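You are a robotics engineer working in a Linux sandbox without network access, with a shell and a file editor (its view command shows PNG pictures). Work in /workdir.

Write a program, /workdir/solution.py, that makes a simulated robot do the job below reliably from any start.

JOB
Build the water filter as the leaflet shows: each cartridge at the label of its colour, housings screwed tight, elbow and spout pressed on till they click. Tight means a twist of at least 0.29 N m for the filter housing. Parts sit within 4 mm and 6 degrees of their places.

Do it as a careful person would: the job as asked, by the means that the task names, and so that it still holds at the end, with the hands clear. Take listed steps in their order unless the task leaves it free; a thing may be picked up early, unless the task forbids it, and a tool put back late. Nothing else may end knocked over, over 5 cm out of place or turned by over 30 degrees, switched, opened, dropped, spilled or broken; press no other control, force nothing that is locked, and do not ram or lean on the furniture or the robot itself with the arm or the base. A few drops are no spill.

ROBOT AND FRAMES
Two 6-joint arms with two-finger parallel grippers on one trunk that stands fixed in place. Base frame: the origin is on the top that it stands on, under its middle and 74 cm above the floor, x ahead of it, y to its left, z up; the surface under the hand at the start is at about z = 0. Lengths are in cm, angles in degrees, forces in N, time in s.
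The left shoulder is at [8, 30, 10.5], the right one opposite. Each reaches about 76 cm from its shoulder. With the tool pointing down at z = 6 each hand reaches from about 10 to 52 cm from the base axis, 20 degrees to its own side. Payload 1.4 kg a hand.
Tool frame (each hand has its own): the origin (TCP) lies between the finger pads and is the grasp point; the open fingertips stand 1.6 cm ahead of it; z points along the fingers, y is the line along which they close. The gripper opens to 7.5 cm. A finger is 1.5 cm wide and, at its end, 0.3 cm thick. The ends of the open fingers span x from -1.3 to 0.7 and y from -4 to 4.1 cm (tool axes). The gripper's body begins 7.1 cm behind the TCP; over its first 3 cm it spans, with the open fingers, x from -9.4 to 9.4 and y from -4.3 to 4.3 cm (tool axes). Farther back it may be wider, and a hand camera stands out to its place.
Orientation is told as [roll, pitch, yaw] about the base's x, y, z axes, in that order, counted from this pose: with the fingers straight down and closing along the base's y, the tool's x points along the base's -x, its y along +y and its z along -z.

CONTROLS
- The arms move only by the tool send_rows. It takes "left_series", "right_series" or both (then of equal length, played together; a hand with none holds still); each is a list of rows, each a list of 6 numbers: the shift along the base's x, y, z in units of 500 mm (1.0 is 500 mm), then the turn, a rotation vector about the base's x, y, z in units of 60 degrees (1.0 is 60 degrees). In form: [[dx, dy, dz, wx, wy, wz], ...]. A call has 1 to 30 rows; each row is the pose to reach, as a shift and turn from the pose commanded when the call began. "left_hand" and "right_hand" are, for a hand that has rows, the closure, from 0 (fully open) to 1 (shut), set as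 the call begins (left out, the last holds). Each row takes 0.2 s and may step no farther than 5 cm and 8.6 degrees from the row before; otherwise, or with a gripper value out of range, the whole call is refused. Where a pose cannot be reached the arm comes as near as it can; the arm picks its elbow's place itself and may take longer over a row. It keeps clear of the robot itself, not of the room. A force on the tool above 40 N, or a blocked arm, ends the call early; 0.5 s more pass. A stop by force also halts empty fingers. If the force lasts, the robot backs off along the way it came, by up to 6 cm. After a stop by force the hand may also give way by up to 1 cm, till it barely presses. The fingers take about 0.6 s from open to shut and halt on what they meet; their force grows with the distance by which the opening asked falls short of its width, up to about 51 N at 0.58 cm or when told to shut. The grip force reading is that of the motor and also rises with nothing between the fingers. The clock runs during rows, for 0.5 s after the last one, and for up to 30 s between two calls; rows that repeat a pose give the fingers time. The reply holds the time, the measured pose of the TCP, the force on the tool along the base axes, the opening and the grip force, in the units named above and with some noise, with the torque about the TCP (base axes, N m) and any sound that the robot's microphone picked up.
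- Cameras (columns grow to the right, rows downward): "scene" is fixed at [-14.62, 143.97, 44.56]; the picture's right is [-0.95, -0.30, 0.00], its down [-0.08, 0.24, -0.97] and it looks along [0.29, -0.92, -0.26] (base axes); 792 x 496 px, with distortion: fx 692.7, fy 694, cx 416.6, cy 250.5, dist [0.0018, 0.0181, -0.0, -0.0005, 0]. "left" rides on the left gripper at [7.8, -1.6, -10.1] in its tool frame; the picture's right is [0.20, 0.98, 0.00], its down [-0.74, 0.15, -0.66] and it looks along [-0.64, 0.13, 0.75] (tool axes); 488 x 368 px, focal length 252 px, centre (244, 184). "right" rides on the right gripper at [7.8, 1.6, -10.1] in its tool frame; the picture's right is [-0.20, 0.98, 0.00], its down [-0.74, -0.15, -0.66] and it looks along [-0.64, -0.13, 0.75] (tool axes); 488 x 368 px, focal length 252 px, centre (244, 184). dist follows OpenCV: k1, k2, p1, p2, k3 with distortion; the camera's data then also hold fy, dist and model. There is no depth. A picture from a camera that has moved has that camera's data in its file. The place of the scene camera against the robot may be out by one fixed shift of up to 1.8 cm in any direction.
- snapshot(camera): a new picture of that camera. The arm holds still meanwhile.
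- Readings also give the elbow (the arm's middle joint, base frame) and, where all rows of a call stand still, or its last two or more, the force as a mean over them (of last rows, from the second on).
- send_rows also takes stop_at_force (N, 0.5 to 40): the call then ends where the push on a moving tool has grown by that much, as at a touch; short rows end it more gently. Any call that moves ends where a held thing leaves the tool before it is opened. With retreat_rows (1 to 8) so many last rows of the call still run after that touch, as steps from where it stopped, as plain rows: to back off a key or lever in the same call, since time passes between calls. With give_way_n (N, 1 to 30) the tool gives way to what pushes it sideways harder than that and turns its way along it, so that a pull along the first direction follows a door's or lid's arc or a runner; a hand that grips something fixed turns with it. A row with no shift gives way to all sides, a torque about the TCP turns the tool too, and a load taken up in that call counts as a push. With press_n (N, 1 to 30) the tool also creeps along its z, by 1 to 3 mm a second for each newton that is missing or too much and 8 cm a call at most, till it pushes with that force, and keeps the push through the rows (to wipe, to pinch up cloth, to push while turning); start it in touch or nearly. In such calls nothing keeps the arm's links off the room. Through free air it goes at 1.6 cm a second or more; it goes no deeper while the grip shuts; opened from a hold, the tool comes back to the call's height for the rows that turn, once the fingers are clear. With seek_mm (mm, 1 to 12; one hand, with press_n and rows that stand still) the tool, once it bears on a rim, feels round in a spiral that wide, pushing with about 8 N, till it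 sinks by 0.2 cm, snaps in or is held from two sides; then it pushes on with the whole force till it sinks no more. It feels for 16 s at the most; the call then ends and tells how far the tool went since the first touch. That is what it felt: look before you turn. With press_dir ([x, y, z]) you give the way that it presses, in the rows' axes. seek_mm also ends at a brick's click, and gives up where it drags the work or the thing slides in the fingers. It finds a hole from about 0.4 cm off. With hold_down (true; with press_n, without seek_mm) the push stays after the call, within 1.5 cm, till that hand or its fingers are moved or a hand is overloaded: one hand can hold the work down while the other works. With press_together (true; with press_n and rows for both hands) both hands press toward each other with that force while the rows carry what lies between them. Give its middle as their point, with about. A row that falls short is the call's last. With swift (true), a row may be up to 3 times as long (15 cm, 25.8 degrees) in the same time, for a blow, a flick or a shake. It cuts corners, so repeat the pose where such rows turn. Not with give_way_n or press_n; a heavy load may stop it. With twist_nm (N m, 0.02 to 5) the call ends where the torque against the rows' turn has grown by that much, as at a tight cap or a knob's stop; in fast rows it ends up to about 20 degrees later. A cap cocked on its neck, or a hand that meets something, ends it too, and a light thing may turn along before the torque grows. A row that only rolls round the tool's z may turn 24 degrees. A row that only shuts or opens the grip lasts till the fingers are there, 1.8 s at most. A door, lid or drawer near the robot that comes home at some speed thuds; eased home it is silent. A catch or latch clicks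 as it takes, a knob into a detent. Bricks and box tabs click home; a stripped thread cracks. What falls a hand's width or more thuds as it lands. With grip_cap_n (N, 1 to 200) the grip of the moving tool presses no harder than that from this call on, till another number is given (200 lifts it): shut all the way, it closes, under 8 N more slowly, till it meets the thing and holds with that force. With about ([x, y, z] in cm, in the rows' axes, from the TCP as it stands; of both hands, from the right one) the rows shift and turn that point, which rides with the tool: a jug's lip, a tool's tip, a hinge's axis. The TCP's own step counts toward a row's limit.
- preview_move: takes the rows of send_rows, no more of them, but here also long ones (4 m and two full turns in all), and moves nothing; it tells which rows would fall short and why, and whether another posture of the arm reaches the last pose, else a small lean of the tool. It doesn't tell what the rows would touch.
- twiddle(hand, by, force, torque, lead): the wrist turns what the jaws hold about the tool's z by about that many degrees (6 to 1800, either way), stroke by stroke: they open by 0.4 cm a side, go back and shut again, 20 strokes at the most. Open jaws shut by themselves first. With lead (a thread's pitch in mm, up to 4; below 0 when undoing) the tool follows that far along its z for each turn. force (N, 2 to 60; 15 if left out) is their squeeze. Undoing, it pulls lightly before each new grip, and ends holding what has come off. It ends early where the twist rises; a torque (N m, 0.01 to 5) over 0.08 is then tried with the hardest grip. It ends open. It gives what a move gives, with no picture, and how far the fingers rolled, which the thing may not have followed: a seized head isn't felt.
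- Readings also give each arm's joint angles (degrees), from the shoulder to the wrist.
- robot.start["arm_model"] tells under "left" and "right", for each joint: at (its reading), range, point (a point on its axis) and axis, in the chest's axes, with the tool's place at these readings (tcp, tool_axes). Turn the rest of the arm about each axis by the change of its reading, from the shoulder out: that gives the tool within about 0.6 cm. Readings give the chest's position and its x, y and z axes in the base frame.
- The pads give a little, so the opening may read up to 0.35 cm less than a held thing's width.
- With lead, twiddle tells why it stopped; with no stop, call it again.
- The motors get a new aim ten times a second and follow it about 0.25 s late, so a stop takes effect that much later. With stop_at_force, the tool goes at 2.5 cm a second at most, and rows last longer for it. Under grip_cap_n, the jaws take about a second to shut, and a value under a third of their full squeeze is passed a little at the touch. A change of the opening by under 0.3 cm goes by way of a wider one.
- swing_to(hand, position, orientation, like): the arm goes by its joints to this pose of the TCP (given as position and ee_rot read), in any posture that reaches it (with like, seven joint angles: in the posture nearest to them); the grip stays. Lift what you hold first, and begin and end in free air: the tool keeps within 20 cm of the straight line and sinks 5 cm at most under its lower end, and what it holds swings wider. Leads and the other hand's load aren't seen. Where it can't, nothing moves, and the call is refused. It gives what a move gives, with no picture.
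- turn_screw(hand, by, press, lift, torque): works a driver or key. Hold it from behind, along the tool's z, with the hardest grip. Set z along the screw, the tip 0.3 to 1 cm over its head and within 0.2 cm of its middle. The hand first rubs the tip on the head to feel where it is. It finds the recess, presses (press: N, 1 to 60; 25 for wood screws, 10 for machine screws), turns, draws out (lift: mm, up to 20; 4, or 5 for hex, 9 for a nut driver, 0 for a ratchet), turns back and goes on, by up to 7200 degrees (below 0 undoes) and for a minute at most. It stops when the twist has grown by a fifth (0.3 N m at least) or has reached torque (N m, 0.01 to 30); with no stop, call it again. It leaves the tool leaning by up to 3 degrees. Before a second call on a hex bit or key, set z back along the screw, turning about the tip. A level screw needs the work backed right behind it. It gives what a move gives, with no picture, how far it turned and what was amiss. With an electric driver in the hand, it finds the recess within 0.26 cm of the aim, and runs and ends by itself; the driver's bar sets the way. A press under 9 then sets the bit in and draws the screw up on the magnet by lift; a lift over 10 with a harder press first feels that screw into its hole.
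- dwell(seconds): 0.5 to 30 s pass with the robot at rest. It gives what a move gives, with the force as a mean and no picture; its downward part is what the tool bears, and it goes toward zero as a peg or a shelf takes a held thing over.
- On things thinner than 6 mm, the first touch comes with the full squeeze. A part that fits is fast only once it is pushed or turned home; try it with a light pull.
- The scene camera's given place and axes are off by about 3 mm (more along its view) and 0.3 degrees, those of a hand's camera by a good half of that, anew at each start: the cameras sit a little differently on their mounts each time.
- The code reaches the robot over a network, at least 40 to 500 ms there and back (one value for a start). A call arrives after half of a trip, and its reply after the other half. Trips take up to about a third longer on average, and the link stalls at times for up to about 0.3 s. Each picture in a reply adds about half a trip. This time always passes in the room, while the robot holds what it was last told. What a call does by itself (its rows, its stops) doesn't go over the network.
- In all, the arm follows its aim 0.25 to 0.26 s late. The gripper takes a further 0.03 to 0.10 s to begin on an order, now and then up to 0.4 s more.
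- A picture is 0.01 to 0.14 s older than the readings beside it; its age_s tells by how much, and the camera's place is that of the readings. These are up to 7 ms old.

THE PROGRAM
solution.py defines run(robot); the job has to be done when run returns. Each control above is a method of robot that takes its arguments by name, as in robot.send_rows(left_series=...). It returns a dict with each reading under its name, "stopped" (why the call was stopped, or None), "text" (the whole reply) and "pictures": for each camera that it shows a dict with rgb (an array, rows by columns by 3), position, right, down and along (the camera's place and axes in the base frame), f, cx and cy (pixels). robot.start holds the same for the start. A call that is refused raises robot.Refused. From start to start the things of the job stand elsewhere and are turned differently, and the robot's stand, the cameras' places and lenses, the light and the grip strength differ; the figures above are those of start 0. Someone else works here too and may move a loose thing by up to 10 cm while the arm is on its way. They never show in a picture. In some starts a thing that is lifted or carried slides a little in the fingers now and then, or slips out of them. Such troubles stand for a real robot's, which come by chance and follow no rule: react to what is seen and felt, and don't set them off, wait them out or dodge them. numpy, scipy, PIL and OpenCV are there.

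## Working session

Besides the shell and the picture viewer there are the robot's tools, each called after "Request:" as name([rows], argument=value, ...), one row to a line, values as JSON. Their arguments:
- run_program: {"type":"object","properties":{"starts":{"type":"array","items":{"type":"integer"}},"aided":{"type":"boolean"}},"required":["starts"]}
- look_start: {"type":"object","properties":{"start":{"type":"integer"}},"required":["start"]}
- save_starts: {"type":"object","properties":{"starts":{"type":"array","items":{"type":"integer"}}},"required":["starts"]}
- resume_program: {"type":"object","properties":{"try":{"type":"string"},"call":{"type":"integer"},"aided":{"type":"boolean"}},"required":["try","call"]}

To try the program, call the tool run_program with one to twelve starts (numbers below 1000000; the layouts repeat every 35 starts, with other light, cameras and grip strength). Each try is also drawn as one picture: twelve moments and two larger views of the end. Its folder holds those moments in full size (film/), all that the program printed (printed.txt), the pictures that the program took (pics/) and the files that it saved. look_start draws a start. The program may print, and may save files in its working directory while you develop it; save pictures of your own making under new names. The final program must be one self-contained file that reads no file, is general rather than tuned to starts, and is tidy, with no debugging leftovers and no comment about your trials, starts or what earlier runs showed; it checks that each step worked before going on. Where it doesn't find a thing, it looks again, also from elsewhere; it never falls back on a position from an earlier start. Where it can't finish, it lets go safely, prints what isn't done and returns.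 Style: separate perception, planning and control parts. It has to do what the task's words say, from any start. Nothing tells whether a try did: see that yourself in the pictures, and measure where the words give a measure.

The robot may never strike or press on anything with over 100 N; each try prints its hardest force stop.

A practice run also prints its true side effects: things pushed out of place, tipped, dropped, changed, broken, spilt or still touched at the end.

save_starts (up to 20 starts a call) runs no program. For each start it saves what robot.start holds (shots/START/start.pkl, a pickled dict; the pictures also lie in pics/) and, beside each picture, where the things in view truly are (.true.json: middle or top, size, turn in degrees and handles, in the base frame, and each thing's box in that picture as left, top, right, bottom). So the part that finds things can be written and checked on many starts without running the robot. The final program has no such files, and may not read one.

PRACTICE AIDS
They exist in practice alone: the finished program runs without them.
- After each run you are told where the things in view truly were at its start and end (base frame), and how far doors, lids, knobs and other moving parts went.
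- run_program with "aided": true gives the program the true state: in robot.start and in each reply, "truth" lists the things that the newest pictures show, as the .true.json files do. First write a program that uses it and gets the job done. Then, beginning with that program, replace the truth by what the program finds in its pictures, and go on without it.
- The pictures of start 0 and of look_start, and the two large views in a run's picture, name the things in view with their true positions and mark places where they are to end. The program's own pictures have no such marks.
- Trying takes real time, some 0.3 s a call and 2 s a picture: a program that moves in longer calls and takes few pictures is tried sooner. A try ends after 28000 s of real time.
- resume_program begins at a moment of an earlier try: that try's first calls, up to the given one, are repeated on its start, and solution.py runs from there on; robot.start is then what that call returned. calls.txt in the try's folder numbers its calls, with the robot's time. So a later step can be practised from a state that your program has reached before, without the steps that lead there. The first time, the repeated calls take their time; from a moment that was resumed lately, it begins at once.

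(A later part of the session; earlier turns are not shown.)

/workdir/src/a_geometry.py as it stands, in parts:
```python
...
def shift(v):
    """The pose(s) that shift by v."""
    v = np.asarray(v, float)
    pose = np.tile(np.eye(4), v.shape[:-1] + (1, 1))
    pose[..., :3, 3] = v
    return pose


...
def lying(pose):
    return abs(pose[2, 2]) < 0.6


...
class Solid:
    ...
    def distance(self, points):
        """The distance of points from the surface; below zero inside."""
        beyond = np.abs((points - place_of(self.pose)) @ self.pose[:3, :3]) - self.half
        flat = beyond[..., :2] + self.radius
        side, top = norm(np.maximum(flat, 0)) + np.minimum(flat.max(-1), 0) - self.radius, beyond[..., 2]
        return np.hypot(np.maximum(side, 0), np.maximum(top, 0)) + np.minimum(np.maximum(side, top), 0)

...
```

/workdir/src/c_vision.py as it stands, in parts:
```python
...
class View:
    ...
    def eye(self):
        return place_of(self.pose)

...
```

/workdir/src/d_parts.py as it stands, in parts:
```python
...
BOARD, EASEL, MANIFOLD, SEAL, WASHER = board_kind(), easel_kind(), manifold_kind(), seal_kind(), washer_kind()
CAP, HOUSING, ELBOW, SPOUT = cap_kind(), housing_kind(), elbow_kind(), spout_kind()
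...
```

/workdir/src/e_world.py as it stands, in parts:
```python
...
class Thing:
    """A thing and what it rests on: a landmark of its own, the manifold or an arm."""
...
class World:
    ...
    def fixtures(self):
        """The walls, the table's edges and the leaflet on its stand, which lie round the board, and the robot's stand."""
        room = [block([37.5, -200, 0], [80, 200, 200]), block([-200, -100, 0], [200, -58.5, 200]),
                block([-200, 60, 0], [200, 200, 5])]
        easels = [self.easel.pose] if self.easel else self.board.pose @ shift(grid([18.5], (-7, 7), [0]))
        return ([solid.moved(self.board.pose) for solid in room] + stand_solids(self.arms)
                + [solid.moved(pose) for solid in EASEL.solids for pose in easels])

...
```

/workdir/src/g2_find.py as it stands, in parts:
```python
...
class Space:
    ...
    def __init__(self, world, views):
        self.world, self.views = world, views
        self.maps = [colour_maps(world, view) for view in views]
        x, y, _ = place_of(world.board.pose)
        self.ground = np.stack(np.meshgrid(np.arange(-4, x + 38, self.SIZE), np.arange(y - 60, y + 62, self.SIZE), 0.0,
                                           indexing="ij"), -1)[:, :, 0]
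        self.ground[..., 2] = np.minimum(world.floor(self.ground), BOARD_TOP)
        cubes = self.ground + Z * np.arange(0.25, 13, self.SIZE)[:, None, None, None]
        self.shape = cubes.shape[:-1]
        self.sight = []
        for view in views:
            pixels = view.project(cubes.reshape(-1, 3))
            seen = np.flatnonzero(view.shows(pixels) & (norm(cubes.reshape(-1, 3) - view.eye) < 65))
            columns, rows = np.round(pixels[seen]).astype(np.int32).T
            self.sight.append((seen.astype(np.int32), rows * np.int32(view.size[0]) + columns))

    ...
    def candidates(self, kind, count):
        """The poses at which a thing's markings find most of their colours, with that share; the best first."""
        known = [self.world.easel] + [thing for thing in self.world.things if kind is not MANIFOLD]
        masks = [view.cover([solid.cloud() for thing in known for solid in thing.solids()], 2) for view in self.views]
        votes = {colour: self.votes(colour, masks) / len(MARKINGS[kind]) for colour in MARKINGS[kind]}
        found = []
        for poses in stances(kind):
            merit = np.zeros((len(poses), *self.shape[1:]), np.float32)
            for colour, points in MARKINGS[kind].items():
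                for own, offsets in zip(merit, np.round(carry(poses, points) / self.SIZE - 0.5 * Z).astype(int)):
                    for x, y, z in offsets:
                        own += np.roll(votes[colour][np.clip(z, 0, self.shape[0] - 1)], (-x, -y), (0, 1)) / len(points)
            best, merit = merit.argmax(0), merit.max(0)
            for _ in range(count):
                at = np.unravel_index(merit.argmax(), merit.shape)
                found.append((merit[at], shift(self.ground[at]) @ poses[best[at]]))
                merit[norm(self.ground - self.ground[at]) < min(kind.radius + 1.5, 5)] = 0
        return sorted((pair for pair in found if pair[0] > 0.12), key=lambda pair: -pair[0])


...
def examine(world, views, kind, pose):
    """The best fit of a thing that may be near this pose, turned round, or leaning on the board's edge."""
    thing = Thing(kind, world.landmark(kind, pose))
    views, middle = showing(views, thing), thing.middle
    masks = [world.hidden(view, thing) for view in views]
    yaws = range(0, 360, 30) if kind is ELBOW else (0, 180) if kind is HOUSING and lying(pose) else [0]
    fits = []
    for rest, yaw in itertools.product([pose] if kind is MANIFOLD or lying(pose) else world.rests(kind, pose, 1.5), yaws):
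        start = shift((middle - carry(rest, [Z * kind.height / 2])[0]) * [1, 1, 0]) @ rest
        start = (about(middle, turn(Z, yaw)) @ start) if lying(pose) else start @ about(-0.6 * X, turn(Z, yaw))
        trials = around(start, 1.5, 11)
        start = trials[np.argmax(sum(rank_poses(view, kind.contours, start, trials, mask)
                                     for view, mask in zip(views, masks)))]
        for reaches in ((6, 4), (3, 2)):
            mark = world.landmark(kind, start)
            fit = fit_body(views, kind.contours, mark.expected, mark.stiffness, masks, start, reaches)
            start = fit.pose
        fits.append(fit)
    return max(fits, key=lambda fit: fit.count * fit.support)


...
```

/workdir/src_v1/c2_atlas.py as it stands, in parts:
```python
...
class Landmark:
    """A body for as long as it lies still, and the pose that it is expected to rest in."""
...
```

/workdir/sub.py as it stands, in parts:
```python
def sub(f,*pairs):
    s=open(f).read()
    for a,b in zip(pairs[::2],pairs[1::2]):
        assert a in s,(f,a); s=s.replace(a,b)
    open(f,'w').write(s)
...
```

```bash
cd /workdir && cat src/i_control.py src/j_task.py
```

```text
from h_plan import *
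# ======================================================================================
# Control
# ======================================================================================


class Driver:
    """Sends the arms along postures and keeps their readings."""

    FRICTION_LAG = np.array([0.18, 0.4, 0.42, 0.28, 0.28, 0.25])  # by how much each joint trails its command

    def __init__(self, robot, arms):
        self.robot = robot
        self.arms = arms
        self.reply = None
        self.sounds = []
        self.read(robot.start)
        self.command = {arm: arm.read_pose(arm.joints) for arm in arms}
        self.lag = {arm: np.zeros(6) for arm in arms}
        self.droop = {arm: np.zeros(6) for arm in arms}

    def listen(self, reply):
        self.sounds += [line for line in reply["text"].splitlines() if line.startswith("heard")]

    def heard(self, *words):
        return any(word in sound for word in words for sound in self.sounds)

    def read(self, reply):
        self.reply = reply
        self.listen(reply)
        for arm in self.arms:
            pose = shift(reply[f"{arm.side}_position"])
            pose[:3, :3] = Rotation.from_euler("xyz", reply[f"{arm.side}_ee_rot"], degrees=True).as_matrix()
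            arm.joints = arm.read_joints(pose @ DOWN)
            arm.opening = reply[f"{arm.side}_width"]

    def picture(self, camera):
        reply = self.robot.snapshot(camera=camera)
        self.listen(reply)
        return reply["pictures"][camera]

    def torque(self, arm):
        return np.array(self.reply[f"{arm.side}_ft_torque"])

    def send(self, arm, poses, opening=None, **options):
        """One call that commands these poses. Tells why it stopped, or None."""
        start = self.command[arm]
        rows = np.hstack([place_of(poses - start) / 50, turn_of(poses @ inverse(start)) / 60])
        options[f"{arm.side}_series"] = rows.round(6).tolist()
        if opening is not None:
            options[f"{arm.side}_hand"] = float(np.clip(1 - opening / FULL_OPENING, 0, 1))
        try:
            self.read(self.robot.send_rows(**options))
        except self.robot.Refused as refusal:
            raise Setback(f"a move was refused: {refusal}") from refusal
        self.command[arm] = poses[-1]
        if self.reply["stopped"] or "out of reach" in self.reply["text"]:
            self.command[arm] = arm.read_pose(arm.joints)
        return self.reply["stopped"]

    def send_joints(self, arm, joints, opening=None, **options):
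        return self.send(arm, arm.read_pose(np.clip(joints, Arm.LOW - 1.7, Arm.HIGH + 1.7)), opening, **options)

    def stay(self, arm, opening=None, rows=3, **options):
        """A call whose rows stand still."""
        return self.send(arm, np.tile(self.command[arm], (rows, 1, 1)), opening, **options)

    def lag_after(self, lag, change):
        full = self.FRICTION_LAG * np.sign(change)
        return full + (lag - full) * np.exp(-np.abs(change) / 0.15)

    def follow(self, arm, way, opening=None, pace=1.0, **options):
        """Go through postures, easing in and out, each joint commanded ahead by its lag and droop."""
        way = polyline(np.vstack([arm.joints, way]), 1.0)
        tools = arm.read_pose(way)
        effort = [norm(place_of(tools[1:] - tools[:-1])) / 4.0, np.abs(np.diff(way, axis=0)).max(1) / 8.0,
                  norm(turn_of(tools[1:] @ inverse(tools[:-1]))) / 7.0]
        effort = np.append(0, np.cumsum(np.max(effort, 0))) / pace
        count = int(effort[-1] + min(3.0, 2 + effort[-1]))
        speeds = np.minimum(3, np.minimum(np.arange(count) + 1, count - np.arange(count)))
        rows = np.column_stack([np.interp(np.cumsum(speeds) / speeds.sum() * effort[-1], effort, j) for j in way.T])
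        for chunk in np.array_split(rows, (count + 27) // 28):
            commands = []
            for row, change in zip(chunk, np.diff(chunk, axis=0, prepend=[arm.joints])):
                self.lag[arm] = self.lag_after(self.lag[arm], change)
                commands.append(row + self.lag[arm] + self.droop[arm])
            if self.send_joints(arm, commands, opening, **options):
                break
        return self.reply["stopped"]

    def travel(self, arm, way, opening=None, pace=1.0):
        """Follow postures through free air, and learn the arm's droop from where it comes to rest."""
        if self.follow(arm, way, opening, pace):
            raise Setback(f"the {arm.side} arm was {self.reply['stopped']}")
        miss = way[-1] - arm.joints
        if norm(place_of(arm.tool(way[-1]) - arm.pose)) > 2.5:
            raise Setback(f"the {arm.side} arm has met something")
        self.droop[arm] = np.clip(self.droop[arm] + miss * np.clip(np.abs(miss).max() / 2, 0.25, 0.8), -2.5, 2.5)

    @staticmethod
    def line(arm, goal):
        """The postures on the straight way to a tool pose."""
        way = arm.reach(blend(arm.pose, goal, np.linspace(0.1, 1, 10)))
        if arm.slack(way).min() < -6:
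            raise Setback("a pose is out of reach")
        return way.clip(Arm.LOW - 1.2, Arm.HIGH + 1.2)

    def glide(self, arm, goal, opening=None, pace=0.5):
        self.travel(arm, self.line(arm, goal), opening, pace)

    def press(self, arm, goal, limit=15):
        """Go slowly toward a tool pose that may lie beyond a touch: the soft arm then presses."""
        return self.follow(arm, self.line(arm, goal), pace=0.3, stop_at_force=limit)

    def settle(self, arm, goal, tolerance, point=(0, 0, 0)):
        """Go to a tool pose, again and again till a point of the tool is within a tolerance; height counts half."""
        for _ in range(4):
            if norm((carry(arm.pose, [point]) - carry(goal, [point]))[0] * [1, 1, 0.5]) < tolerance:
                break
            self.glide(arm, goal, pace=0.35)

    def wind(self, arm, way, **options):
        """Go on from the present command by the changes of posture along a way, a row for each."""
        commands = arm.read_joints(self.command[arm]) + way - arm.joints
        return any(self.send_joints(arm, chunk, **options) for chunk in np.array_split(commands, (len(way) + 29) // 30))
from i_control import *
# ======================================================================================
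# The job
# ======================================================================================

SQUEEZE = {SEAL: 5, WASHER: 15, CAP: 20, HOUSING: 200, ELBOW: 200, SPOUT: 200, **dict.fromkeys(CARTRIDGES, 30)}
TWIST = 0.62  # N m as read: the 0.29 that count as tight, the joints' friction and a margin
MOST_SETBACKS = 25


class Builder:
    def __init__(self, robot):
        chest, models = np.array(robot.start["chest position"]), robot.start["arm_model"]
        self.arms = [Arm(side, chest + [*models[side]["point"][0][:2], models[side]["point"][1][2]]) for side in SIDES]
        self.world = World(self.arms)
        self.planner = Planner(self.world)
        self.driver = Driver(robot, self.arms)
        self.parked_views = []
        self.move = None

    def build(self):
        """Work through the leaflet. After a setback, put things straight and go on from how they then stand."""
        world, setbacks = self.world, 0
        self.begin()
        for _ in range(8 * len(world.steps)):
            if not world.open_steps():
                break
            try:
                self.free_hands()
                self.advance(world.open_steps())
            except Setback as setback:
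                setbacks += 1
                print(f"Trying again: {setback}.")
                if setbacks > MOST_SETBACKS:
                    raise

    def advance(self, steps):
        world = self.world
        if world.lost_at is not None or {MANIFOLD, *(step.kind for step in steps)} & set(world.missing()):
            self.search()
        if any(step.part for step in steps):
            self.screw(next(step for step in steps if step.part))
            return
        self.move = world.manifold and self.planner.next_move(steps)
        if not self.move:
            self.search()
            raise Setback(f"no way is found to mount the {steps[0].kind.name}")
        view = self.pick(self.move)
        if self.move.step:
            self.mount(self.move, view)
        else:
            self.put_down(self.move, self.move.target)

    # ---- Getting about ----

    def go(self, arm, joints, opening=None):
        way = self.planner.route(arm, joints, max(arm.opening, opening or 0))
        self.driver.travel(arm, way, opening, 0.8 if self.world.load(arm) else 1.0)

    def park(self, but=None):
        for arm in self.arms:
            if arm is not but and joint_distance(arm.joints, PARKED) > 5:
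                self.go(arm, PARKED)

    def draw_back(self, arm, distance):
        """Back out along the fingers, as far as the arm can."""
        way = arm.reach(arm.pose @ shift(-Z * np.linspace(0.1, distance, 10)[:, None]))
        self.driver.travel(arm, way[:max(1, leading(arm.slack(way) > -6))].clip(Arm.LOW - 1.2, Arm.HIGH + 1.2), pace=0.5)

    def grips(self, arm, kind, grasp):
        return max(grasp.width * kind.squeezed - 0.7, 0.3) < arm.opening < grasp.width + 0.6

    def free_hands(self):
        """Put back what a hand still holds, and get an empty hand clear of what it has reached for."""
        move = self.move
        if not move:
            return
        arm, thing = move.arm, move.thing
        if thing.host is arm and self.grips(arm, thing.kind, move.grasp):
            self.put_down(move, move.source)
            return
        if thing.host is arm:
            self.world.lose(thing)
        self.move = None
        self.driver.stay(arm, move.grasp.opening)
        self.draw_back(arm, move.grasp.standoff)

    def finish(self):
        """Leave the hands empty and clear, and tell what isn't done."""
        for action in (self.free_hands, self.free_hands, self.park):
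            try:
                action()
            except Setback as setback:
                print(f"While getting clear: {setback}.")
        undone = [f"{step.kind.name} at {step.place}" for step in self.world.steps if not step.done]
        print(f"Not done: {', '.join(undone)}." if undone else "The filter is built.")

    # ---- Looking ----

    def view(self, arm=None):
        return self.world.view(self.driver.picture(arm.side if arm else "scene"), arm)

    def tour(self, arms, count, focus=None, earlier=()):
        views, blinkers = [], [view for view in self.parked_views if view.arm in arms]
        for arm, stops in self.planner.lookouts(blinkers, count, focus, earlier).items():
            self.park(but=arm)
            for joints in stops:
                self.go(arm, joints, 0.3)
                views.append(self.view(arm))
        return views

    def begin(self):
        """Find the board, the arms' errors and all things."""
        world = self.world
        world.board = find_board(self.view())
        for arm in self.arms:
            self.go(arm, PARKED)
            self.driver.stay(arm, 0.3)
        self.parked_views = [self.view(arm) for arm in self.arms]
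        views = self.tour(self.arms, 7)
        calibrate_on_board(world, views)
        world.casts = colour_casts(world, views)
        take_stock(world, views)
        self.search(views)

    def search(self, views=()):
        """Look for what is missing: round the place where it was lost, then everywhere."""
        world, focus, views = self.world, self.world.lost_at, list(views)
        rounds = [(self.arms, 4, None), (self.arms, 4, None)]
        if focus is not None:
            near, far = sorted(self.arms, key=lambda arm: norm(arm.base - focus))
            rounds = [([near], 3, focus), ([far], 3, focus)] + rounds
        for arms, count, centre in rounds:
            if views and not world.missing():
                break
            views += self.tour(arms, count, centre, views)
            take_stock(world, views)
        world.uncharted, world.lost_at = [], None

    # ---- Taking and putting ----

    def pick(self, move):
        """Take a thing and lift it. Gives the view of it in the fingers."""
        thing, arm, grasp, driver = move.thing, move.arm, move.grasp, self.driver
        hold = inverse(thing.pose) @ move.source
        self.park(but=arm)
        self.go(arm, self.planner.lead_in(arm, move.source @ grasp.pose, grasp), grasp.opening)
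        for backs in ([grasp.standoff - 0.7], [0.7, 0.0]):
            if not sight(self.world, self.view(arm), thing):
                self.world.lose(thing)
                raise Setback(f"the {thing.kind.name} isn't where it was")
            if norm(place_of(thing.pose @ hold - move.source)) > 1.5:
                raise Setback(f"the {thing.kind.name} has moved")
            for back in backs:
                driver.settle(arm, thing.pose @ hold @ grasp.pose @ shift(-Z * back), 0.12 + 0.25 * back)
        move.source = thing.pose @ hold
        driver.stay(arm, 0.0, grip_cap_n=SQUEEZE[thing.kind])
        if not self.grips(arm, thing.kind, grasp):
            raise Setback(f"the fingers have missed the {thing.kind.name}")
        seat = inverse(arm.pose) @ move.source
        thing.host, thing.seat = arm, shift(-Y * place_of(seat @ grasp.pose)) @ seat
        driver.glide(arm, shift(Z * LIFT) @ arm.pose, pace=0.3)
        return self.look_at_load(move)

    def look_at_load(self, move):
        if not self.grips(move.arm, move.thing.kind, move.grasp):
            raise Setback(f"the {move.thing.kind.name} has slipped out")
        view = self.view(move.arm)
        sight_held(self.world, view, move.thing)
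        return view

    def let_go(self, move):
        """Open the fingers and back out. Gives the view of the thing that was left."""
        self.driver.stay(move.arm, move.grasp.opening)
        pose = move.thing.pose
        move.thing.rest_on(self.world.landmark(move.thing.kind, pose), pose)
        self.draw_back(move.arm, move.grasp.standoff)
        self.move = None
        return self.view(move.arm)

    def put_down(self, move, pose):
        thing, arm = move.thing, move.arm
        self.go(arm, arm.reach(shift(Z * LIFT) @ pose @ inverse(thing.seat)).clip(Arm.LOW, Arm.HIGH))
        self.look_at_load(move)
        self.driver.press(arm, shift(-Z * 0.1) @ pose @ inverse(thing.seat))
        if not sight(self.world, self.let_go(move), thing):
            self.world.lose(thing)

    def mount(self, move, view):
        """Bring the part in the fingers into its seat, let go, and see that it sits there."""
        thing, arm, step, world, driver = move.thing, move.arm, move.step, self.world, self.driver
        seat = inverse(world.manifold.pose) @ move.target
        seat[:3, 3] = place_of(step.seat)

        def tool_at(height, aside=(0, 0)):
            return world.manifold.pose @ shift([*aside, height]) @ seat @ inverse(thing.seat)

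        def look():
            return sight(world, self.look_at_load(move), world.manifold)

        self.go(arm, self.planner.vantage(view, tool_at(step.entry + HOVER)))
        if not look():
            world.lost_at = world.manifold.middle
            raise Setback("the manifold isn't where it was")
        if norm(place_of(tool_at(step.entry + HOVER) - arm.pose)) > 2:
            self.go(arm, driver.line(arm, tool_at(step.entry + HOVER))[-1])
            look()
        driver.sounds.clear()
        for aside in 0.2 * np.array([[0, 0], [0, 0], [1, 0], [-1, 0], [0, 1], [0, -1]]):
            for above in (0.9, 0.3):
                driver.settle(arm, tool_at(step.entry + above, aside), 0.15, place_of(thing.seat))
                look()
            if self.slide_on(move, tool_at, aside):
                break
            driver.glide(arm, tool_at(step.entry + HOVER), pace=0.3)
            look()
        else:
            raise Setback(f"the {thing.kind.name} doesn't go on")
        inspect(world, [self.let_go(move)], thing, step)
        if not step.part:
            raise Setback(f"the {thing.kind.name} doesn't sit right")

    def slide_on(self, move, tool_at, aside):
        """Lower the part till it is home; elbow and spout are pressed till they click. Tells whether that worked."""
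        thing, arm, step, driver = move.thing, move.arm, move.step, self.driver
        home = move.grasp.drop

        def height():
            return (inverse(self.world.manifold.pose @ step.seat) @ thing.pose)[2, 3]

        levels = [step.entry - 0.2, step.entry - 0.8, 1.2, 0.5]
        for level in sorted({min(level, step.entry - 0.2) for level in levels if level > home + 0.2}, reverse=True):
            if height() > level + 0.25:
                driver.press(arm, tool_at(level, aside))
            if height() > level + 0.45:
                return False
        driver.press(arm, tool_at(home or -0.25, aside))
        if thing.kind not in (ELBOW, SPOUT):
            return height() < home + 0.35 and self.grips(arm, thing.kind, move.grasp)
        for depth in (0.8, 1.6, 2.6, 3.6):
            if not driver.heard("snap", "click"):
                driver.press(arm, tool_at(-depth, aside), 25)
        step.clicked = driver.heard("snap", "click")
        driver.follow(arm, driver.line(arm, shift(Z * 0.05) @ arm.pose))
        return step.clicked

    # ---- Screwing ----

    def screw(self, step):
        """Turn a housing that stands on its thread, stroke by stroke, till it is tight."""
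        housing, driver = step.part, self.driver
        arm, grasp, first, last, door = self.planner.strokes(housing)
        wide, turned = grasp.width + 1.3, 0.0

        def tool_at(angle):
            return housing.pose @ turn(Z, angle) @ grasp.pose

        def angle_now():
            middle = (first + last) / 2
            return middle + heading((inverse(tool_at(middle) @ inverse(grasp.pose)) @ arm.pose @ inverse(grasp.pose))[:, 0])

        def arc(angles):
            return arm.reach(housing.pose @ turn(Z, angles) @ inverse(housing.pose) @ arm.pose)

        self.park(but=arm)
        self.go(arm, arm.reach(tool_at(door) @ shift(-4 * Z)), wide)
        inspect(self.world, [self.view(arm)], housing, step)
        if not step.part:
            raise Setback("the housing doesn't stand on its thread")
        self.move = Move(housing, arm, grasp, housing.pose, housing.pose, 0.0)
        driver.glide(arm, tool_at(door))
        while not step.tight:
            if turned > 8 * 360:
                raise Setback("the housing doesn't get tight")
            driver.travel(arm, arm.reach(tool_at(np.linspace(angle_now(), first, 20))))
            driver.settle(arm, tool_at(first), 0.25)
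            driver.stay(arm, 0.0, grip_cap_n=SQUEEZE[HOUSING])
            if not self.grips(arm, HOUSING, grasp):
                raise Setback("the fingers have missed the housing")
            share = np.linspace(0, 1, int((first - last) / (7 if turned < 600 else 4.5)) + 2)[1:]
            sinking = shift(-Z * (np.minimum(3 * share, 0.4) + share * THREAD_PITCH * (first - last) / 360)[:, None])
            if driver.wind(arm, arm.reach(sinking @ arm.tool(arc(share * (last - first)))), twist_nm=0.4):
                for _ in range(7):
                    driver.wind(arm, arc([-1, -2, -2, -2]))
                    step.tight = driver.torque(arm) @ axis_of(housing.pose) > TWIST
                    if step.tight:
                        break
            turned += first - angle_now()
            housing.seat[2, 3] = max(TIGHT_FOOT, housing.seat[2, 3] - THREAD_PITCH * (first - angle_now()) / 360)
            driver.follow(arm, driver.line(arm, shift(Z * 0.02) @ arm.pose), wide)
        driver.travel(arm, arm.reach(tool_at(np.linspace(angle_now(), door, 20))))
        self.draw_back(arm, 4)
        self.move = None
        inspect(self.world, [self.view(arm)], housing, step)


def run(robot):
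    builder = Builder(robot)
    try:
        builder.build()
    except Setback as setback:
        print(f"Giving up: {setback}.")
    builder.finish()
```

```bash
cd /workdir && cat hook.py truthlib.py build.py lg sub.py par tplan.py tdet.py sv.py t15.py dev.py; ls; ls runs | tail -20
```

```text
import pickle, time, traceback, os
np.set_printoptions(precision=2, suppress=True, linewidth=200)
LOG = open('log.txt', 'w')
def log(*a):
    print(*a, file=LOG, flush=True)

class Tap:
    def __init__(self, robot, n=0):
        self._r = robot; self.start = robot.start; self.Refused = robot.Refused; self.n = n
        self.truth = robot.start.get('truth', []); self.alltruth = list(self.truth)
        self.f = open('replies.pkl', 'wb'); pickle.dump(('start', {}, robot.start), self.f)
    def __getattr__(self, name):
        def call(**k):
            self.n += 1
            try: r = getattr(self._r, name)(**k)
            except self.Refused as e:
                log(f'#{self.n} REFUSED', name, e); pickle.dump((name, k, str(e)), self.f); raise
            rr = dict(r)
            if r.get('pictures'):
                rr['pictures'] = {c: {**p, 'rgb': cv2.imencode('.png', p['rgb'], [cv2.IMWRITE_PNG_COMPRESSION, 1])[1]} for c, p in r['pictures'].items()}
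                self.truth = r.get('truth', []); self.alltruth += self.truth
            pickle.dump((name, k, rr), self.f); self.f.flush()
            if name != 'snapshot':
                s = k.get('hand') or ('left' if 'left_series' in k else 'right')
                extra = [l for l in r['text'].split('\n') if not l.startswith(('time', 'left_', 'right_', 'chest', 'left joints', 'right joints'))]
                log(f"#{self.n} t{r['time']:.0f} {name[:4]} {s[0]} n{len(k.get(s+'_series',[]))}", {a: b for a, b in k.items() if 'series' not in a} or '',
                    r[s+'_position'], 'F', r[s+'_ft_force'], 'T', r[s+'_ft_torque'], 'w', r[s+'_width'], r[s+'_gripper_force'], ' | '.join(extra))
            else: log(f'#{self.n} snap', k['camera'])
            return r
        return call

def true_of(truth, kind, near):
    T = [t for t in truth if KINDS.get(t['name']) is kind]
    return min(T, key=lambda t: norm(np.array(t['centre']) - near)) if T else None

OVER = []
def overlay(view, fit, tag, crop=90):
    im = cv2.resize(view.rgb.clip(0, 255).astype(np.uint8), None, fx=2, fy=2, interpolation=cv2.INTER_CUBIC) if not hasattr(view, 'im') else view.im
    if fit.traces:
        v, t = fit.traces[0]; ok = (np.abs(t.gaps(v, fit.pose)) < 1) & (t.strengths > .3)
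        for u, o in zip(view.project(carry(fit.pose, t.points)), ok):
            cv2.circle(im, (int(round(u[0] * 2 + .5)), int(round(u[1] * 2 + .5))), 1, (0, 255, 0) if o else (255, 0, 255), -1)
    view.im = im
    os.makedirs('ov', exist_ok=True)
    cv2.imwrite(f'ov/{TAP.n:04d}.jpg', im[::-1, ::-1, ::-1])

_refit = refit
def refit(world, view, thing, pose, *a, **k):
    fit = _refit(world, view, thing, pose, *a, **k)
    mid = place_of(fit.pose @ shift([-.59 * (thing.kind is ELBOW), -2.05 * (thing.kind is SPOUT), .2 if thing.kind is MANIFOLD else thing.kind.height / 2]))
    t = true_of(TAP.truth, thing.kind, mid)
    log(f'   fit {thing.kind.name} sup {fit.support:.2f} n {fit.count:.0f} moved', place_of(fit.pose - pose), f'turn {norm(turn_of(fit.pose @ inverse(pose))):.1f} tilt {angle_between(axis_of(fit.pose), Z):.1f} at', mid,
        *(['err', mid - t['centre'], 'ttilt', t['tilt'], 'tyaw', t['yaw'], t.get('foot_top_z')] if t else []))
    overlay(view, fit, thing.kind.name)
    return fit

_sits = sits_in
def sits_in(world, pose, step):
    r = _sits(world, pose, step)
    log('   SITS', step.kind.name, r, step_of(inverse(world.manifold.pose @ step.seat) @ pose))
    return r
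_print = print
def print(*a, **k):
    if 'file' not in k: _print('PRINT', *a, file=LOG, flush=True); a = [str(x)[:70] for x in a]
    _print(*a, **k)

KIND_LIST = [BOARD, EASEL, MANIFOLD, SEAL, WASHER, CAP, HOUSING, ELBOW, SPOUT, *CARTRIDGES]
class Pk(pickle.Pickler):
    def persistent_id(self, o):
        if isinstance(o, Kind): return ('k', o.name)
        if isinstance(o, Tap): return ('c', 'TAP')
        if isinstance(o, type) and globals().get(o.__name__) is o and o.__name__ not in ('Rotation', 'Counter'): return ('c', o.__name__)
class Un(pickle.Unpickler):
    def persistent_load(self, p):
        return globals()[p[1]] if p[0] == 'c' else next(k for k in KIND_LIST if k.name == p[1])

class Dev(Builder):
    def advance(self, steps):
        log(f'=== ADVANCE {steps[0].kind.name} {len(steps)} call {TAP.n} cpu {time.process_time():.0f}')
        for v in self.parked_views: v.rgb = np.zeros(v.rgb.shape[:2] + (0,))
        Pk(open(f'state_{TAP.n}.pkl', 'wb')).dump(self)
        if STOP and STOP(self, steps): raise KeyboardInterrupt
        Builder.advance(self, steps)
    def pick(self, m):
        log(f'MOVE {m.thing.kind.name} {m.arm.side} tilt {np.degrees(np.arctan2(-m.grasp.pose[2,0],-m.grasp.pose[2,2])):.0f} cost {m.cost:.1f}', m.thing.middle, '->', place_of(m.target), m.step and m.step.place)
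        return Builder.pick(self, m)
    def slide_on(self, m, tool_at, aside):
        rel = lambda: step_of(inverse(self.world.manifold.pose @ m.step.seat) @ m.thing.pose)[:3]
        log('  rel before', rel()); r = Builder.slide_on(self, m, tool_at, aside); log('  SLIDE', m.thing.kind.name, r, rel())
        return r
    def begin(self):
        if not self.world.board: Builder.begin(self)

def true_stock(W, views):
    if not W.easel: W.easel = Thing(EASEL, W.board, shift([19, 0, 0]))
    for t in TAP.alltruth[::-1]:
        k = KINDS.get(t['name'])
        if k in W.missing():
            p = true_pose(t, place_of(W.board.pose))
            if all(norm(place_of(p - o.pose)) > 1.5 for o in W.things if o.kind is k):
                W.things.append(Thing(k, W.landmark(k, p))); log('  true', t)
                if k is MANIFOLD: W.manifold = W.things[-1]
    chart(W, views, [W.manifold] + W.loose()); W.uncharted = []; W.lost_at = None
    log('missing', [k.name for k in W.missing()])

STOP = None; STATE = None
def run(robot):
    global TAP
    TAP = Tap(robot, int(STATE.split('_')[-1][:-4]) if STATE else 0)
    B = Un(open(STATE, 'rb')).load() if STATE else Dev(TAP)
    if STATE: B.driver.read(robot.start)
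    try:
        try: B.build()
        except Setback as e: print('Giving up', e)
        B.finish()
    except KeyboardInterrupt: pass
    except Exception:
        log(traceback.format_exc()); _print(traceback.format_exc()[-300:])
    log(f'END cpu {time.process_time():.0f}')
KINDS={'filter manifold':MANIFOLD,'housing seal':SEAL,'cartridge washer':WASHER,'centring cap':CAP,'filter housing':HOUSING,'inlet elbow':ELBOW,'swan-neck spout':SPOUT,**{f'{c} filter cartridge':k for c,k in zip(('cream','black','orange'),CARTRIDGES)}}
def true_pose(t,board,k90=-1):
    k=KINDS[t['name']]; c=np.array(t['centre'],float); R=turn(Z,t['yaw'])
    if t['tilt']>60: R=R@turn(Z,90*k90)@turn(Y,90)
    elif t['tilt']:
        d=c-board; out=X*np.sign(d[0]) if abs(abs(d[0])-15.5)<abs(abs(d[1])-41) else Y*np.sign(d[1])
        R=turn(np.cross(Z,out),t['tilt'])@R
    return shift(c)@R@shift([.59*(k is ELBOW),2.05*(k is SPOUT),-.2 if k is MANIFOLD else -k.height/2])
import sys,re,glob
names=[f for f in sorted(glob.glob('src/*.py'),key=lambda f:f.replace('c_vision','c1').replace('g_track','g1'))]
mods=[f[4:-3] for f in names]
out=[]
for f in names+sys.argv[1:]:
    s=open(f).read()
    s=''.join(l for l in s.splitlines(True) if not any(l.startswith(f'from {m} import') for m in mods))
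    out.append(s.strip('\n'))
open('solution.py','w').write('\n\n\n'.join(out)+'\n')
compile(open('solution.py').read(),'solution.py','exec')
#!/bin/bash
# lg run from to : compact log
sed -n "/$2/,/${3:-NOEND}/p" runs/$1/log.txt | grep -v ' snap ' | sed "s/send //; s/'//g; s/  */ /g; s/\(hand: 0\...\)[0-9]*/\1/; s/, /,/g; s/the commanded pose is now the measured one/CM/; s/press_dir: \[0,0,-1\]//; s/ at \[[^]]*\]//" | cut -c1-${W:-200}
def sub(f,*pairs):
    s=open(f).read()
    for a,b in zip(pairs[::2],pairs[1::2]):
        assert a in s,(f,a); s=s.replace(a,b)
    open(f,'w').write(s)
def cut(f,a,b,new):
    s=open(f).read(); i=s.index(a); j=s.index(b,i+1) if b else len(s)
    open(f,'w').write(s[:i]+new+s[j:])
#!/bin/bash
export OMP_NUM_THREADS=1 OPENBLAS_NUM_THREADS=1; (timeout 570 python $1 0 > /tmp/a.txt 2>&1 & timeout 570 python $1 1 > /tmp/b.txt 2>&1; wait); cat /tmp/a.txt /tmp/b.txt | tail -${2:-24}
from dev import *
import geo,time
exec(open('truthlib.py').read())
def mkworld(s):
    rng=np.random.default_rng(s); s%=35
    W=World(mkarms()); x0,y0=geo.anchor(s); B=shift([x0-9.5,y0,0]); W.board=Thing(BOARD,Landmark(B,B,np.eye(6)))
    T=[t for t in geo.truth(s) if t['name'] in KINDS and KINDS[t['name']] not in (ELBOW,SPOUT)]
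    def add(t):
        k=KINDS[t['name']]; th=Thing(k,W.landmark(k,true_pose(t,B[:3,3])))
        if k in (ELBOW,SPOUT):
            P=np.vstack([x.cloud() for x in th.solids()])
            if min(x.distance(P).min() for x in W.fixtures()+[x for o in W.things for x in o.solids()])<1.5: return False
        W.things.append(th)
        if k is MANIFOLD: W.manifold=th
        return True
    for t in T: add(t)
    while not add(dict(name='inlet elbow',centre=[x0+rng.uniform(-4,5.5),y0+rng.uniform(10,17),2.4],yaw=rng.uniform(-180,180),tilt=0)): pass
    while not add(dict(name='swan-neck spout',centre=[x0+rng.uniform(-3,4),y0-rng.uniform(13,21),7.05],yaw=rng.uniform(-180,180),tilt=0)): pass
    for a in W.arms: a.joints=PARKED.copy(); a.errors=rng.normal(0,Arm.ERROR_SPREAD*.6)
    return W
def nm(k): return k.name[:2] if k not in CARTRIDGES else 'C'+k.name[0]
def sim(s):
    W=mkworld(s); P=Planner(W); o=[]; t0=time.time()
    for stage in leaflet():
        for it in range(12):
            todo=[st for st in stage if not st.part]
            if not todo: break
            m=P.next_move(todo)
            if not m or it==11:
                st=todo[0]; L=W.loose(st.kind)
                if L:
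                    th=L[0]; o.append(f"{nm(st.kind).upper()}!!"+('src' if np.isinf(P.at_source(th).costs).all() else '')+('dst' if np.isinf(P.at_seat(th,st).costs).all() else '')+('loop' if m else '')+f"{th.middle[:2].round()}y{heading(th.pose[:,0]):.0f}")
                else: th=Thing(st.kind,W.manifold,st.seat); W.things.append(th)
                th.host,th.seat=W.manifold,st.seat; st.part=th; continue
            th,a=m.thing,m.arm; tilt=np.degrees(np.arctan2(-m.grasp.pose[2,0],-m.grasp.pose[2,2]))
            if not m.step or m.cost>9: o.append(f"{nm(th.kind)}:{a.side[0]}{tilt:.0f}/{m.cost:.0f}"+('' if m.step else f">{m.target[0,3]:.0f},{m.target[1,3]:.0f}"+'L'*int(lying(m.target))))
            try:
                for b in W.arms:
                    if b is not a: P.route(b,PARKED,7); b.joints=PARKED.copy()
                P.route(a,P.lead_in(a,m.source@m.grasp.pose,m.grasp),m.grasp.opening)
                a.joints=a.reach(shift(Z*2.5)@m.source@m.grasp.pose); th.host,th.seat=a,inverse(m.grasp.pose)
                P.route(a,a.reach(shift(Z*(m.step.entry+2 if m.step else 2.5))@m.target@m.grasp.pose),m.grasp.width)
            except Setback as e: o.append('NOROUTE'+nm(th.kind))
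            a.joints=a.reach(m.target@m.grasp.pose@shift(-Z*m.grasp.standoff))
            if m.step:
                th.host,th.seat=W.manifold,m.step.seat; m.step.part=th
                if th.kind is HOUSING:
                    try:
                        a,g,a0,a1,_=P.strokes(th)
                        if a0-a1<120: o.append(f"[{a.side[0]}{angle_between(axis_of(g.pose),-Z):.0f} {a0-a1:.0f}]")
                    except Setback: o.append('[NONE!!]')
            else: th.rest_on(W.landmark(th.kind,m.target),m.target)
    print(s,f'{time.time()-t0:.0f}s',' '.join(o),flush=True)
if __name__=='__main__':
  for s in map(int,sys.argv[1:]): sim(s)
from sv import *
import g2_find
def nm(k): return k.name[:2] if k not in CARTRIDGES else 'C'+k.name[0]
for d in (DIRS[int(sys.argv[1])::2] if len(sys.argv[1])==1 else sys.argv[1:]):
    W,V,T=survey(d); t0=time.time(); R=[]
    ex=g2_find.examine; ca=Space.candidates
    def cand(self,kind,n):
        o=ca(self,kind,n); R.extend([kind,c,p] for c,p in o); return o
    def exa(w,v,k,p):
        f=ex(w,v,k,p); [r.append(f) for r in R if r[2] is p]; return f
    Space.candidates=cand; g2_find.examine=exa
    take_stock(W,V); Space.candidates=ca; g2_find.examine=ex
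    o=[]
    for k,p in T:
        mid=place_of(p@shift(Z*k.height/2)); L=[t for t in W.things if t.kind is k]
        th=min(L,key=lambda t:norm(t.middle-mid),default=None)
        if th is None: o.append(nm(k)+' MISSED'); continue
        e=norm(th.middle-mid-(place_of(W.manifold.pose)-place_of([p for k,p in T if k is MANIFOLD][0]))); a=angle_between(axis_of(p),axis_of(th.pose)) if k.round else norm(turn_of(inverse(p)@th.pose))
        if k in CARTRIDGES: a=min(a,180-a)
        if e>.7 or a>6: o.append(f'{nm(k)} err {e:.1f} {a:.0f}')
    rt=lambda r:r[1]*(r[3].support-.2); near=lambda r,t:t.kind is r[0] and norm(t.middle-Thing(t.kind,r[3]).middle)<2
    R=[r for r in R if len(r)>3]; good=[max([r for r in R if near(r,t)],key=rt) for t in W.things]
    bad=[r for r in R if not any(near(r,t) for t in W.things)]
    f=lambda r:f'{nm(r[0])}{r[1]:.2f}/{r[3].support:.2f}'.replace('0.','.')
    print(d[5:],f'{time.time()-t0:.0f}s',[k.name for k in W.missing()],o,'E',step_of(W.easel.seat)[[0,1,5]].round(1),'low',*map(f,sorted(good,key=rt)[:3]),'| false',*map(f,sorted(bad,key=lambda r:-rt(r))[:2]),flush=True)
    ims=[]
    for k in (ELBOW,SPOUT):
        for t in W.loose(k):
            for v in sorted(showing(V,t),key=lambda v:-v.shows(v.project(np.vstack([s.cloud() for s in t.solids()]))).mean()/norm(v.eye-t.middle))[:2]:
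                ims.append(cv2.resize(draw(v,[(carry(t.pose,trace(v,k.contours,t.pose).points)[::2],(255,0,255))],3,25 if k is ELBOW else 60),(200,200)))
    ims+=[np.zeros((200,200,3),np.uint8)]*4; cv2.imwrite(f'v/det_{d[5:]}.png',np.hstack(ims[:4])[...,::-1])
from rep import *
import os,time
exec(open('truthlib.py').read())
def survey(d):
    """world (board + calibrated arms, no things), tour views, truth"""
    R=load(d); st=R[0][2]; chest=np.array(st['chest position']); M=st['arm_model']
    arms=[Arm(s,chest+[*M[s]['point'][0][:2],M[s]['point'][1][2]]) for s in SIDES]; W=World(arms); setread(arms,st)
    scene=W.view(st['pictures']['scene']); W.board=find_board(scene); views=[]; T=list(st.get('truth',[]))
    for n,k,r in R[1:]:
        if isinstance(r,str): continue
        if n=='snapshot':
            c=k['camera']; T+=r.get('truth',[])
            if c=='scene': continue
            p=dict(r['pictures'][c]); p['rgb']=cv2.imdecode(p['rgb'],1); views.append(W.view(p,arms[c=='right']))
            if len(views)==14: break
        else: setread(arms,r)
    views=views[2:]
    f=d+'/cal.pkl'
    if os.path.exists(f):
        e,bp,S=pickle.load(open(f,'rb')); W.board.host.pose=bp
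        for a,x in zip(arms,e): a.errors=x
        W.atlas.sightings=[Sighting(W.board.host,arms[i],*x) for i,*x in S]
        for v in views: v.refresh()
    else:
        calibrate_on_board(W,views); pickle.dump(([a.errors for a in arms],W.board.host.pose,[(arms.index(s.arm),s.joints,s.in_hand,s.weight) for s in W.atlas.sightings]),open(f,'wb'))
    TT=[]; W.casts=colour_casts(W,views)
    for t in T:
        if t['name'] in KINDS and all(norm(np.subtract(t['centre'],o['centre']))>1 for o in TT): TT.append(t)
    return W,views,[(KINDS[t['name']],true_pose(t,place_of(W.board.pose))) for t in TT]
DIRS=sorted(glob.glob('runs/011_*'))+['runs/010_start8','runs/010_start12','runs/010_start19']
if __name__=='__main__':
    W,V,T=survey(sys.argv[1])
    ims=[draw(v,[(carry(p,np.vstack([trace(v,k.contours,p).points]))[::3],(255,0,255)) for k,p in T if v.depth(place_of(p))>5],1) for v in V]
    ims=[cv2.resize(i,None,fx=.85,fy=.85,interpolation=cv2.INTER_AREA) for i in ims]
    cv2.imwrite('v/a.png',np.vstack([np.hstack(ims[i:i+4]) for i in range(0,12,4)])[...,::-1])
from sv import *
rows=[]
for a in sys.argv[1:]:
    d,name,x,y=a.split(':'); W,V,T=survey('runs/'+d); W.easel=find_easel(W,V)
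    c=[(k,p) for k,p in T if k.name.startswith(name)]
    k,p=min(c,key=lambda kp:norm(kp[1][:2,3]-[float(x),float(y)])) if c else (ELBOW,shift([float(x),float(y),.7]))
    t=Thing(k,W.landmark(k,p)); VV=showing(V,t); ims=[]; o=[]
    for v in VV[:7]:
        f=fit_body([v],k.contours,p,leash(k,p,[.5,.5,.2,1,1,2])); o.append(f'{f.support:.2f}/{f.count:.0f}')
        ims.append(cv2.resize(draw(v,[(t.middle[None],(0,0,0))]+fitpts(f),2,55),(200,200)))
    f=fit_all(W,V,t,[.5,.5,.2,1,1,2]); print(a,o,f'all {f.support:.2f}',[(round(float(c),2),place_of(q).round()) for c,q in Space(W,V).candidates(k,4)])
    ims+=[np.zeros((200,200,3),np.uint8)]*7; rows.append(np.hstack(ims[:7]))
cv2.imwrite('v/a.png',np.vstack(rows)[...,::-1])
import sys; sys.path.insert(0,'/workdir/src')
import pickle, glob, json
from j_task import *
from mont import mont
np.set_printoptions(precision=2,suppress=True,linewidth=170)
def tpose(t):
    return shift(t['centre'])@turn(Z,t['yaw'])
def draw(view,items,scale=2,crop=None,flip=True):
    im=cv2.resize(view.rgb.clip(0,255).astype(np.uint8),None,fx=scale,fy=scale,interpolation=cv2.INTER_CUBIC)
    allp=[]
    for pts,col in items:
        if len(pts)==0: continue
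        uv=view.project(pts) if pts.shape[-1]==3 else pts
        allp.append(uv)
        for u in uv: cv2.circle(im,(int(round((u[0]+.5)*scale-.5)),int(round((u[1]+.5)*scale-.5))),1,col,-1)
    if crop:
        c=(np.clip(allp[0].mean(0),crop,view.size-crop)*scale).astype(int) if allp else (view.size*scale//2).astype(int); r=int(crop*scale)
        im=im[c[1]-r:c[1]+r,c[0]-r:c[0]+r]
    return np.ascontiguousarray(im[::-1,::-1] if flip and view.arm else im)
def fitpts(f,k=0):
    if not f.traces: return []
    v,t=f.traces[k]; g=np.abs(t.gaps(v,f.pose)); ok=(g<1)&(t.strengths>.3); P=carry(f.pose,t.points)
    return [(P[ok],(0,255,0)),(P[~ok],(255,0,255))]

def mkarms(): return [Arm(s,[6,30*k,10.5]) for s,k in SIDES.items()]
def setread(arms,r):
    for a in arms:
        P=shift(r[a.side+'_position']); P[:3,:3]=Rotation.from_euler('xyz',r[a.side+'_ee_rot'],degrees=True).as_matrix(); a.joints=a.read_joints(P@DOWN); a.opening=r[a.side+'_width']
base0.py
build.py
cal5.pkl
dev.py
dump.py
dump2.py
e1.py
e2.py
e3.py
exp1.py
exp2.py
exp3.py
explib.py
fr.py
geo.py
gripmask.pkl
hook.py
kin.py
lg
manposes.pkl
mont.py
par
pics
rep.py
runs
shape_man.py
shape_parts.py
shapefit.py
shots
solution.py
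src
src_v1
start0
sub.py
sv.py
t1.py
t10.py
t11.py
t12.py
t13.py
t14.py
t15.py
t2.py
t3.py
t4.py
t5.py
t6.py
t7.py
t8.py
t9.py
tdet.py
tplan.py
truthlib.py
v
007_start9
008_start8
009_start12
009_start19
009_start8
010_start12
010_start19
010_start8
011_start0
011_start10
011_start13
011_start15
011_start16
011_start2
011_start21
011_start26
011_start28
011_start30
011_start32
011_start4
```

```bash
cd /workdir && python - <<'E'
from sub import *
sub('src/g2_find.py','''    yaws = range(0, 360, 30) if kind is ELBOW else (0, 180) if kind is HOUSING and lying(pose) else [0]
''','''    yaws = {ELBOW: range(0, 360, 30), SPOUT: (-20, 0, 20), HOUSING: (0, 180) if lying(pose) else [0]}.get(kind, [0])
''','''            best, merit = merit.argmax(0), merit.max(0)
''','''            best, merit = merit.argmax(0), merit.max(0) * self.free
''','''        cubes = self.ground + Z''','''        self.free = np.min([solid.distance(self.ground + 2 * Z) for solid in world.fixtures()], 0) > 0
        cubes = self.ground + Z''')
sub('tplan.py',"W.board=Thing(BOARD,Landmark(B,B,np.eye(6)))","W.board=Thing(BOARD,Landmark(B,B,np.eye(6))); W.uncharted=[]; W.easel=Thing(EASEL,W.board,shift([18.5,EY.get(s,0),0]))","def mkworld","EY={}\ndef mkworld")
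E
python build.py truthlib.py hook.py
```

```text
(no output)
```

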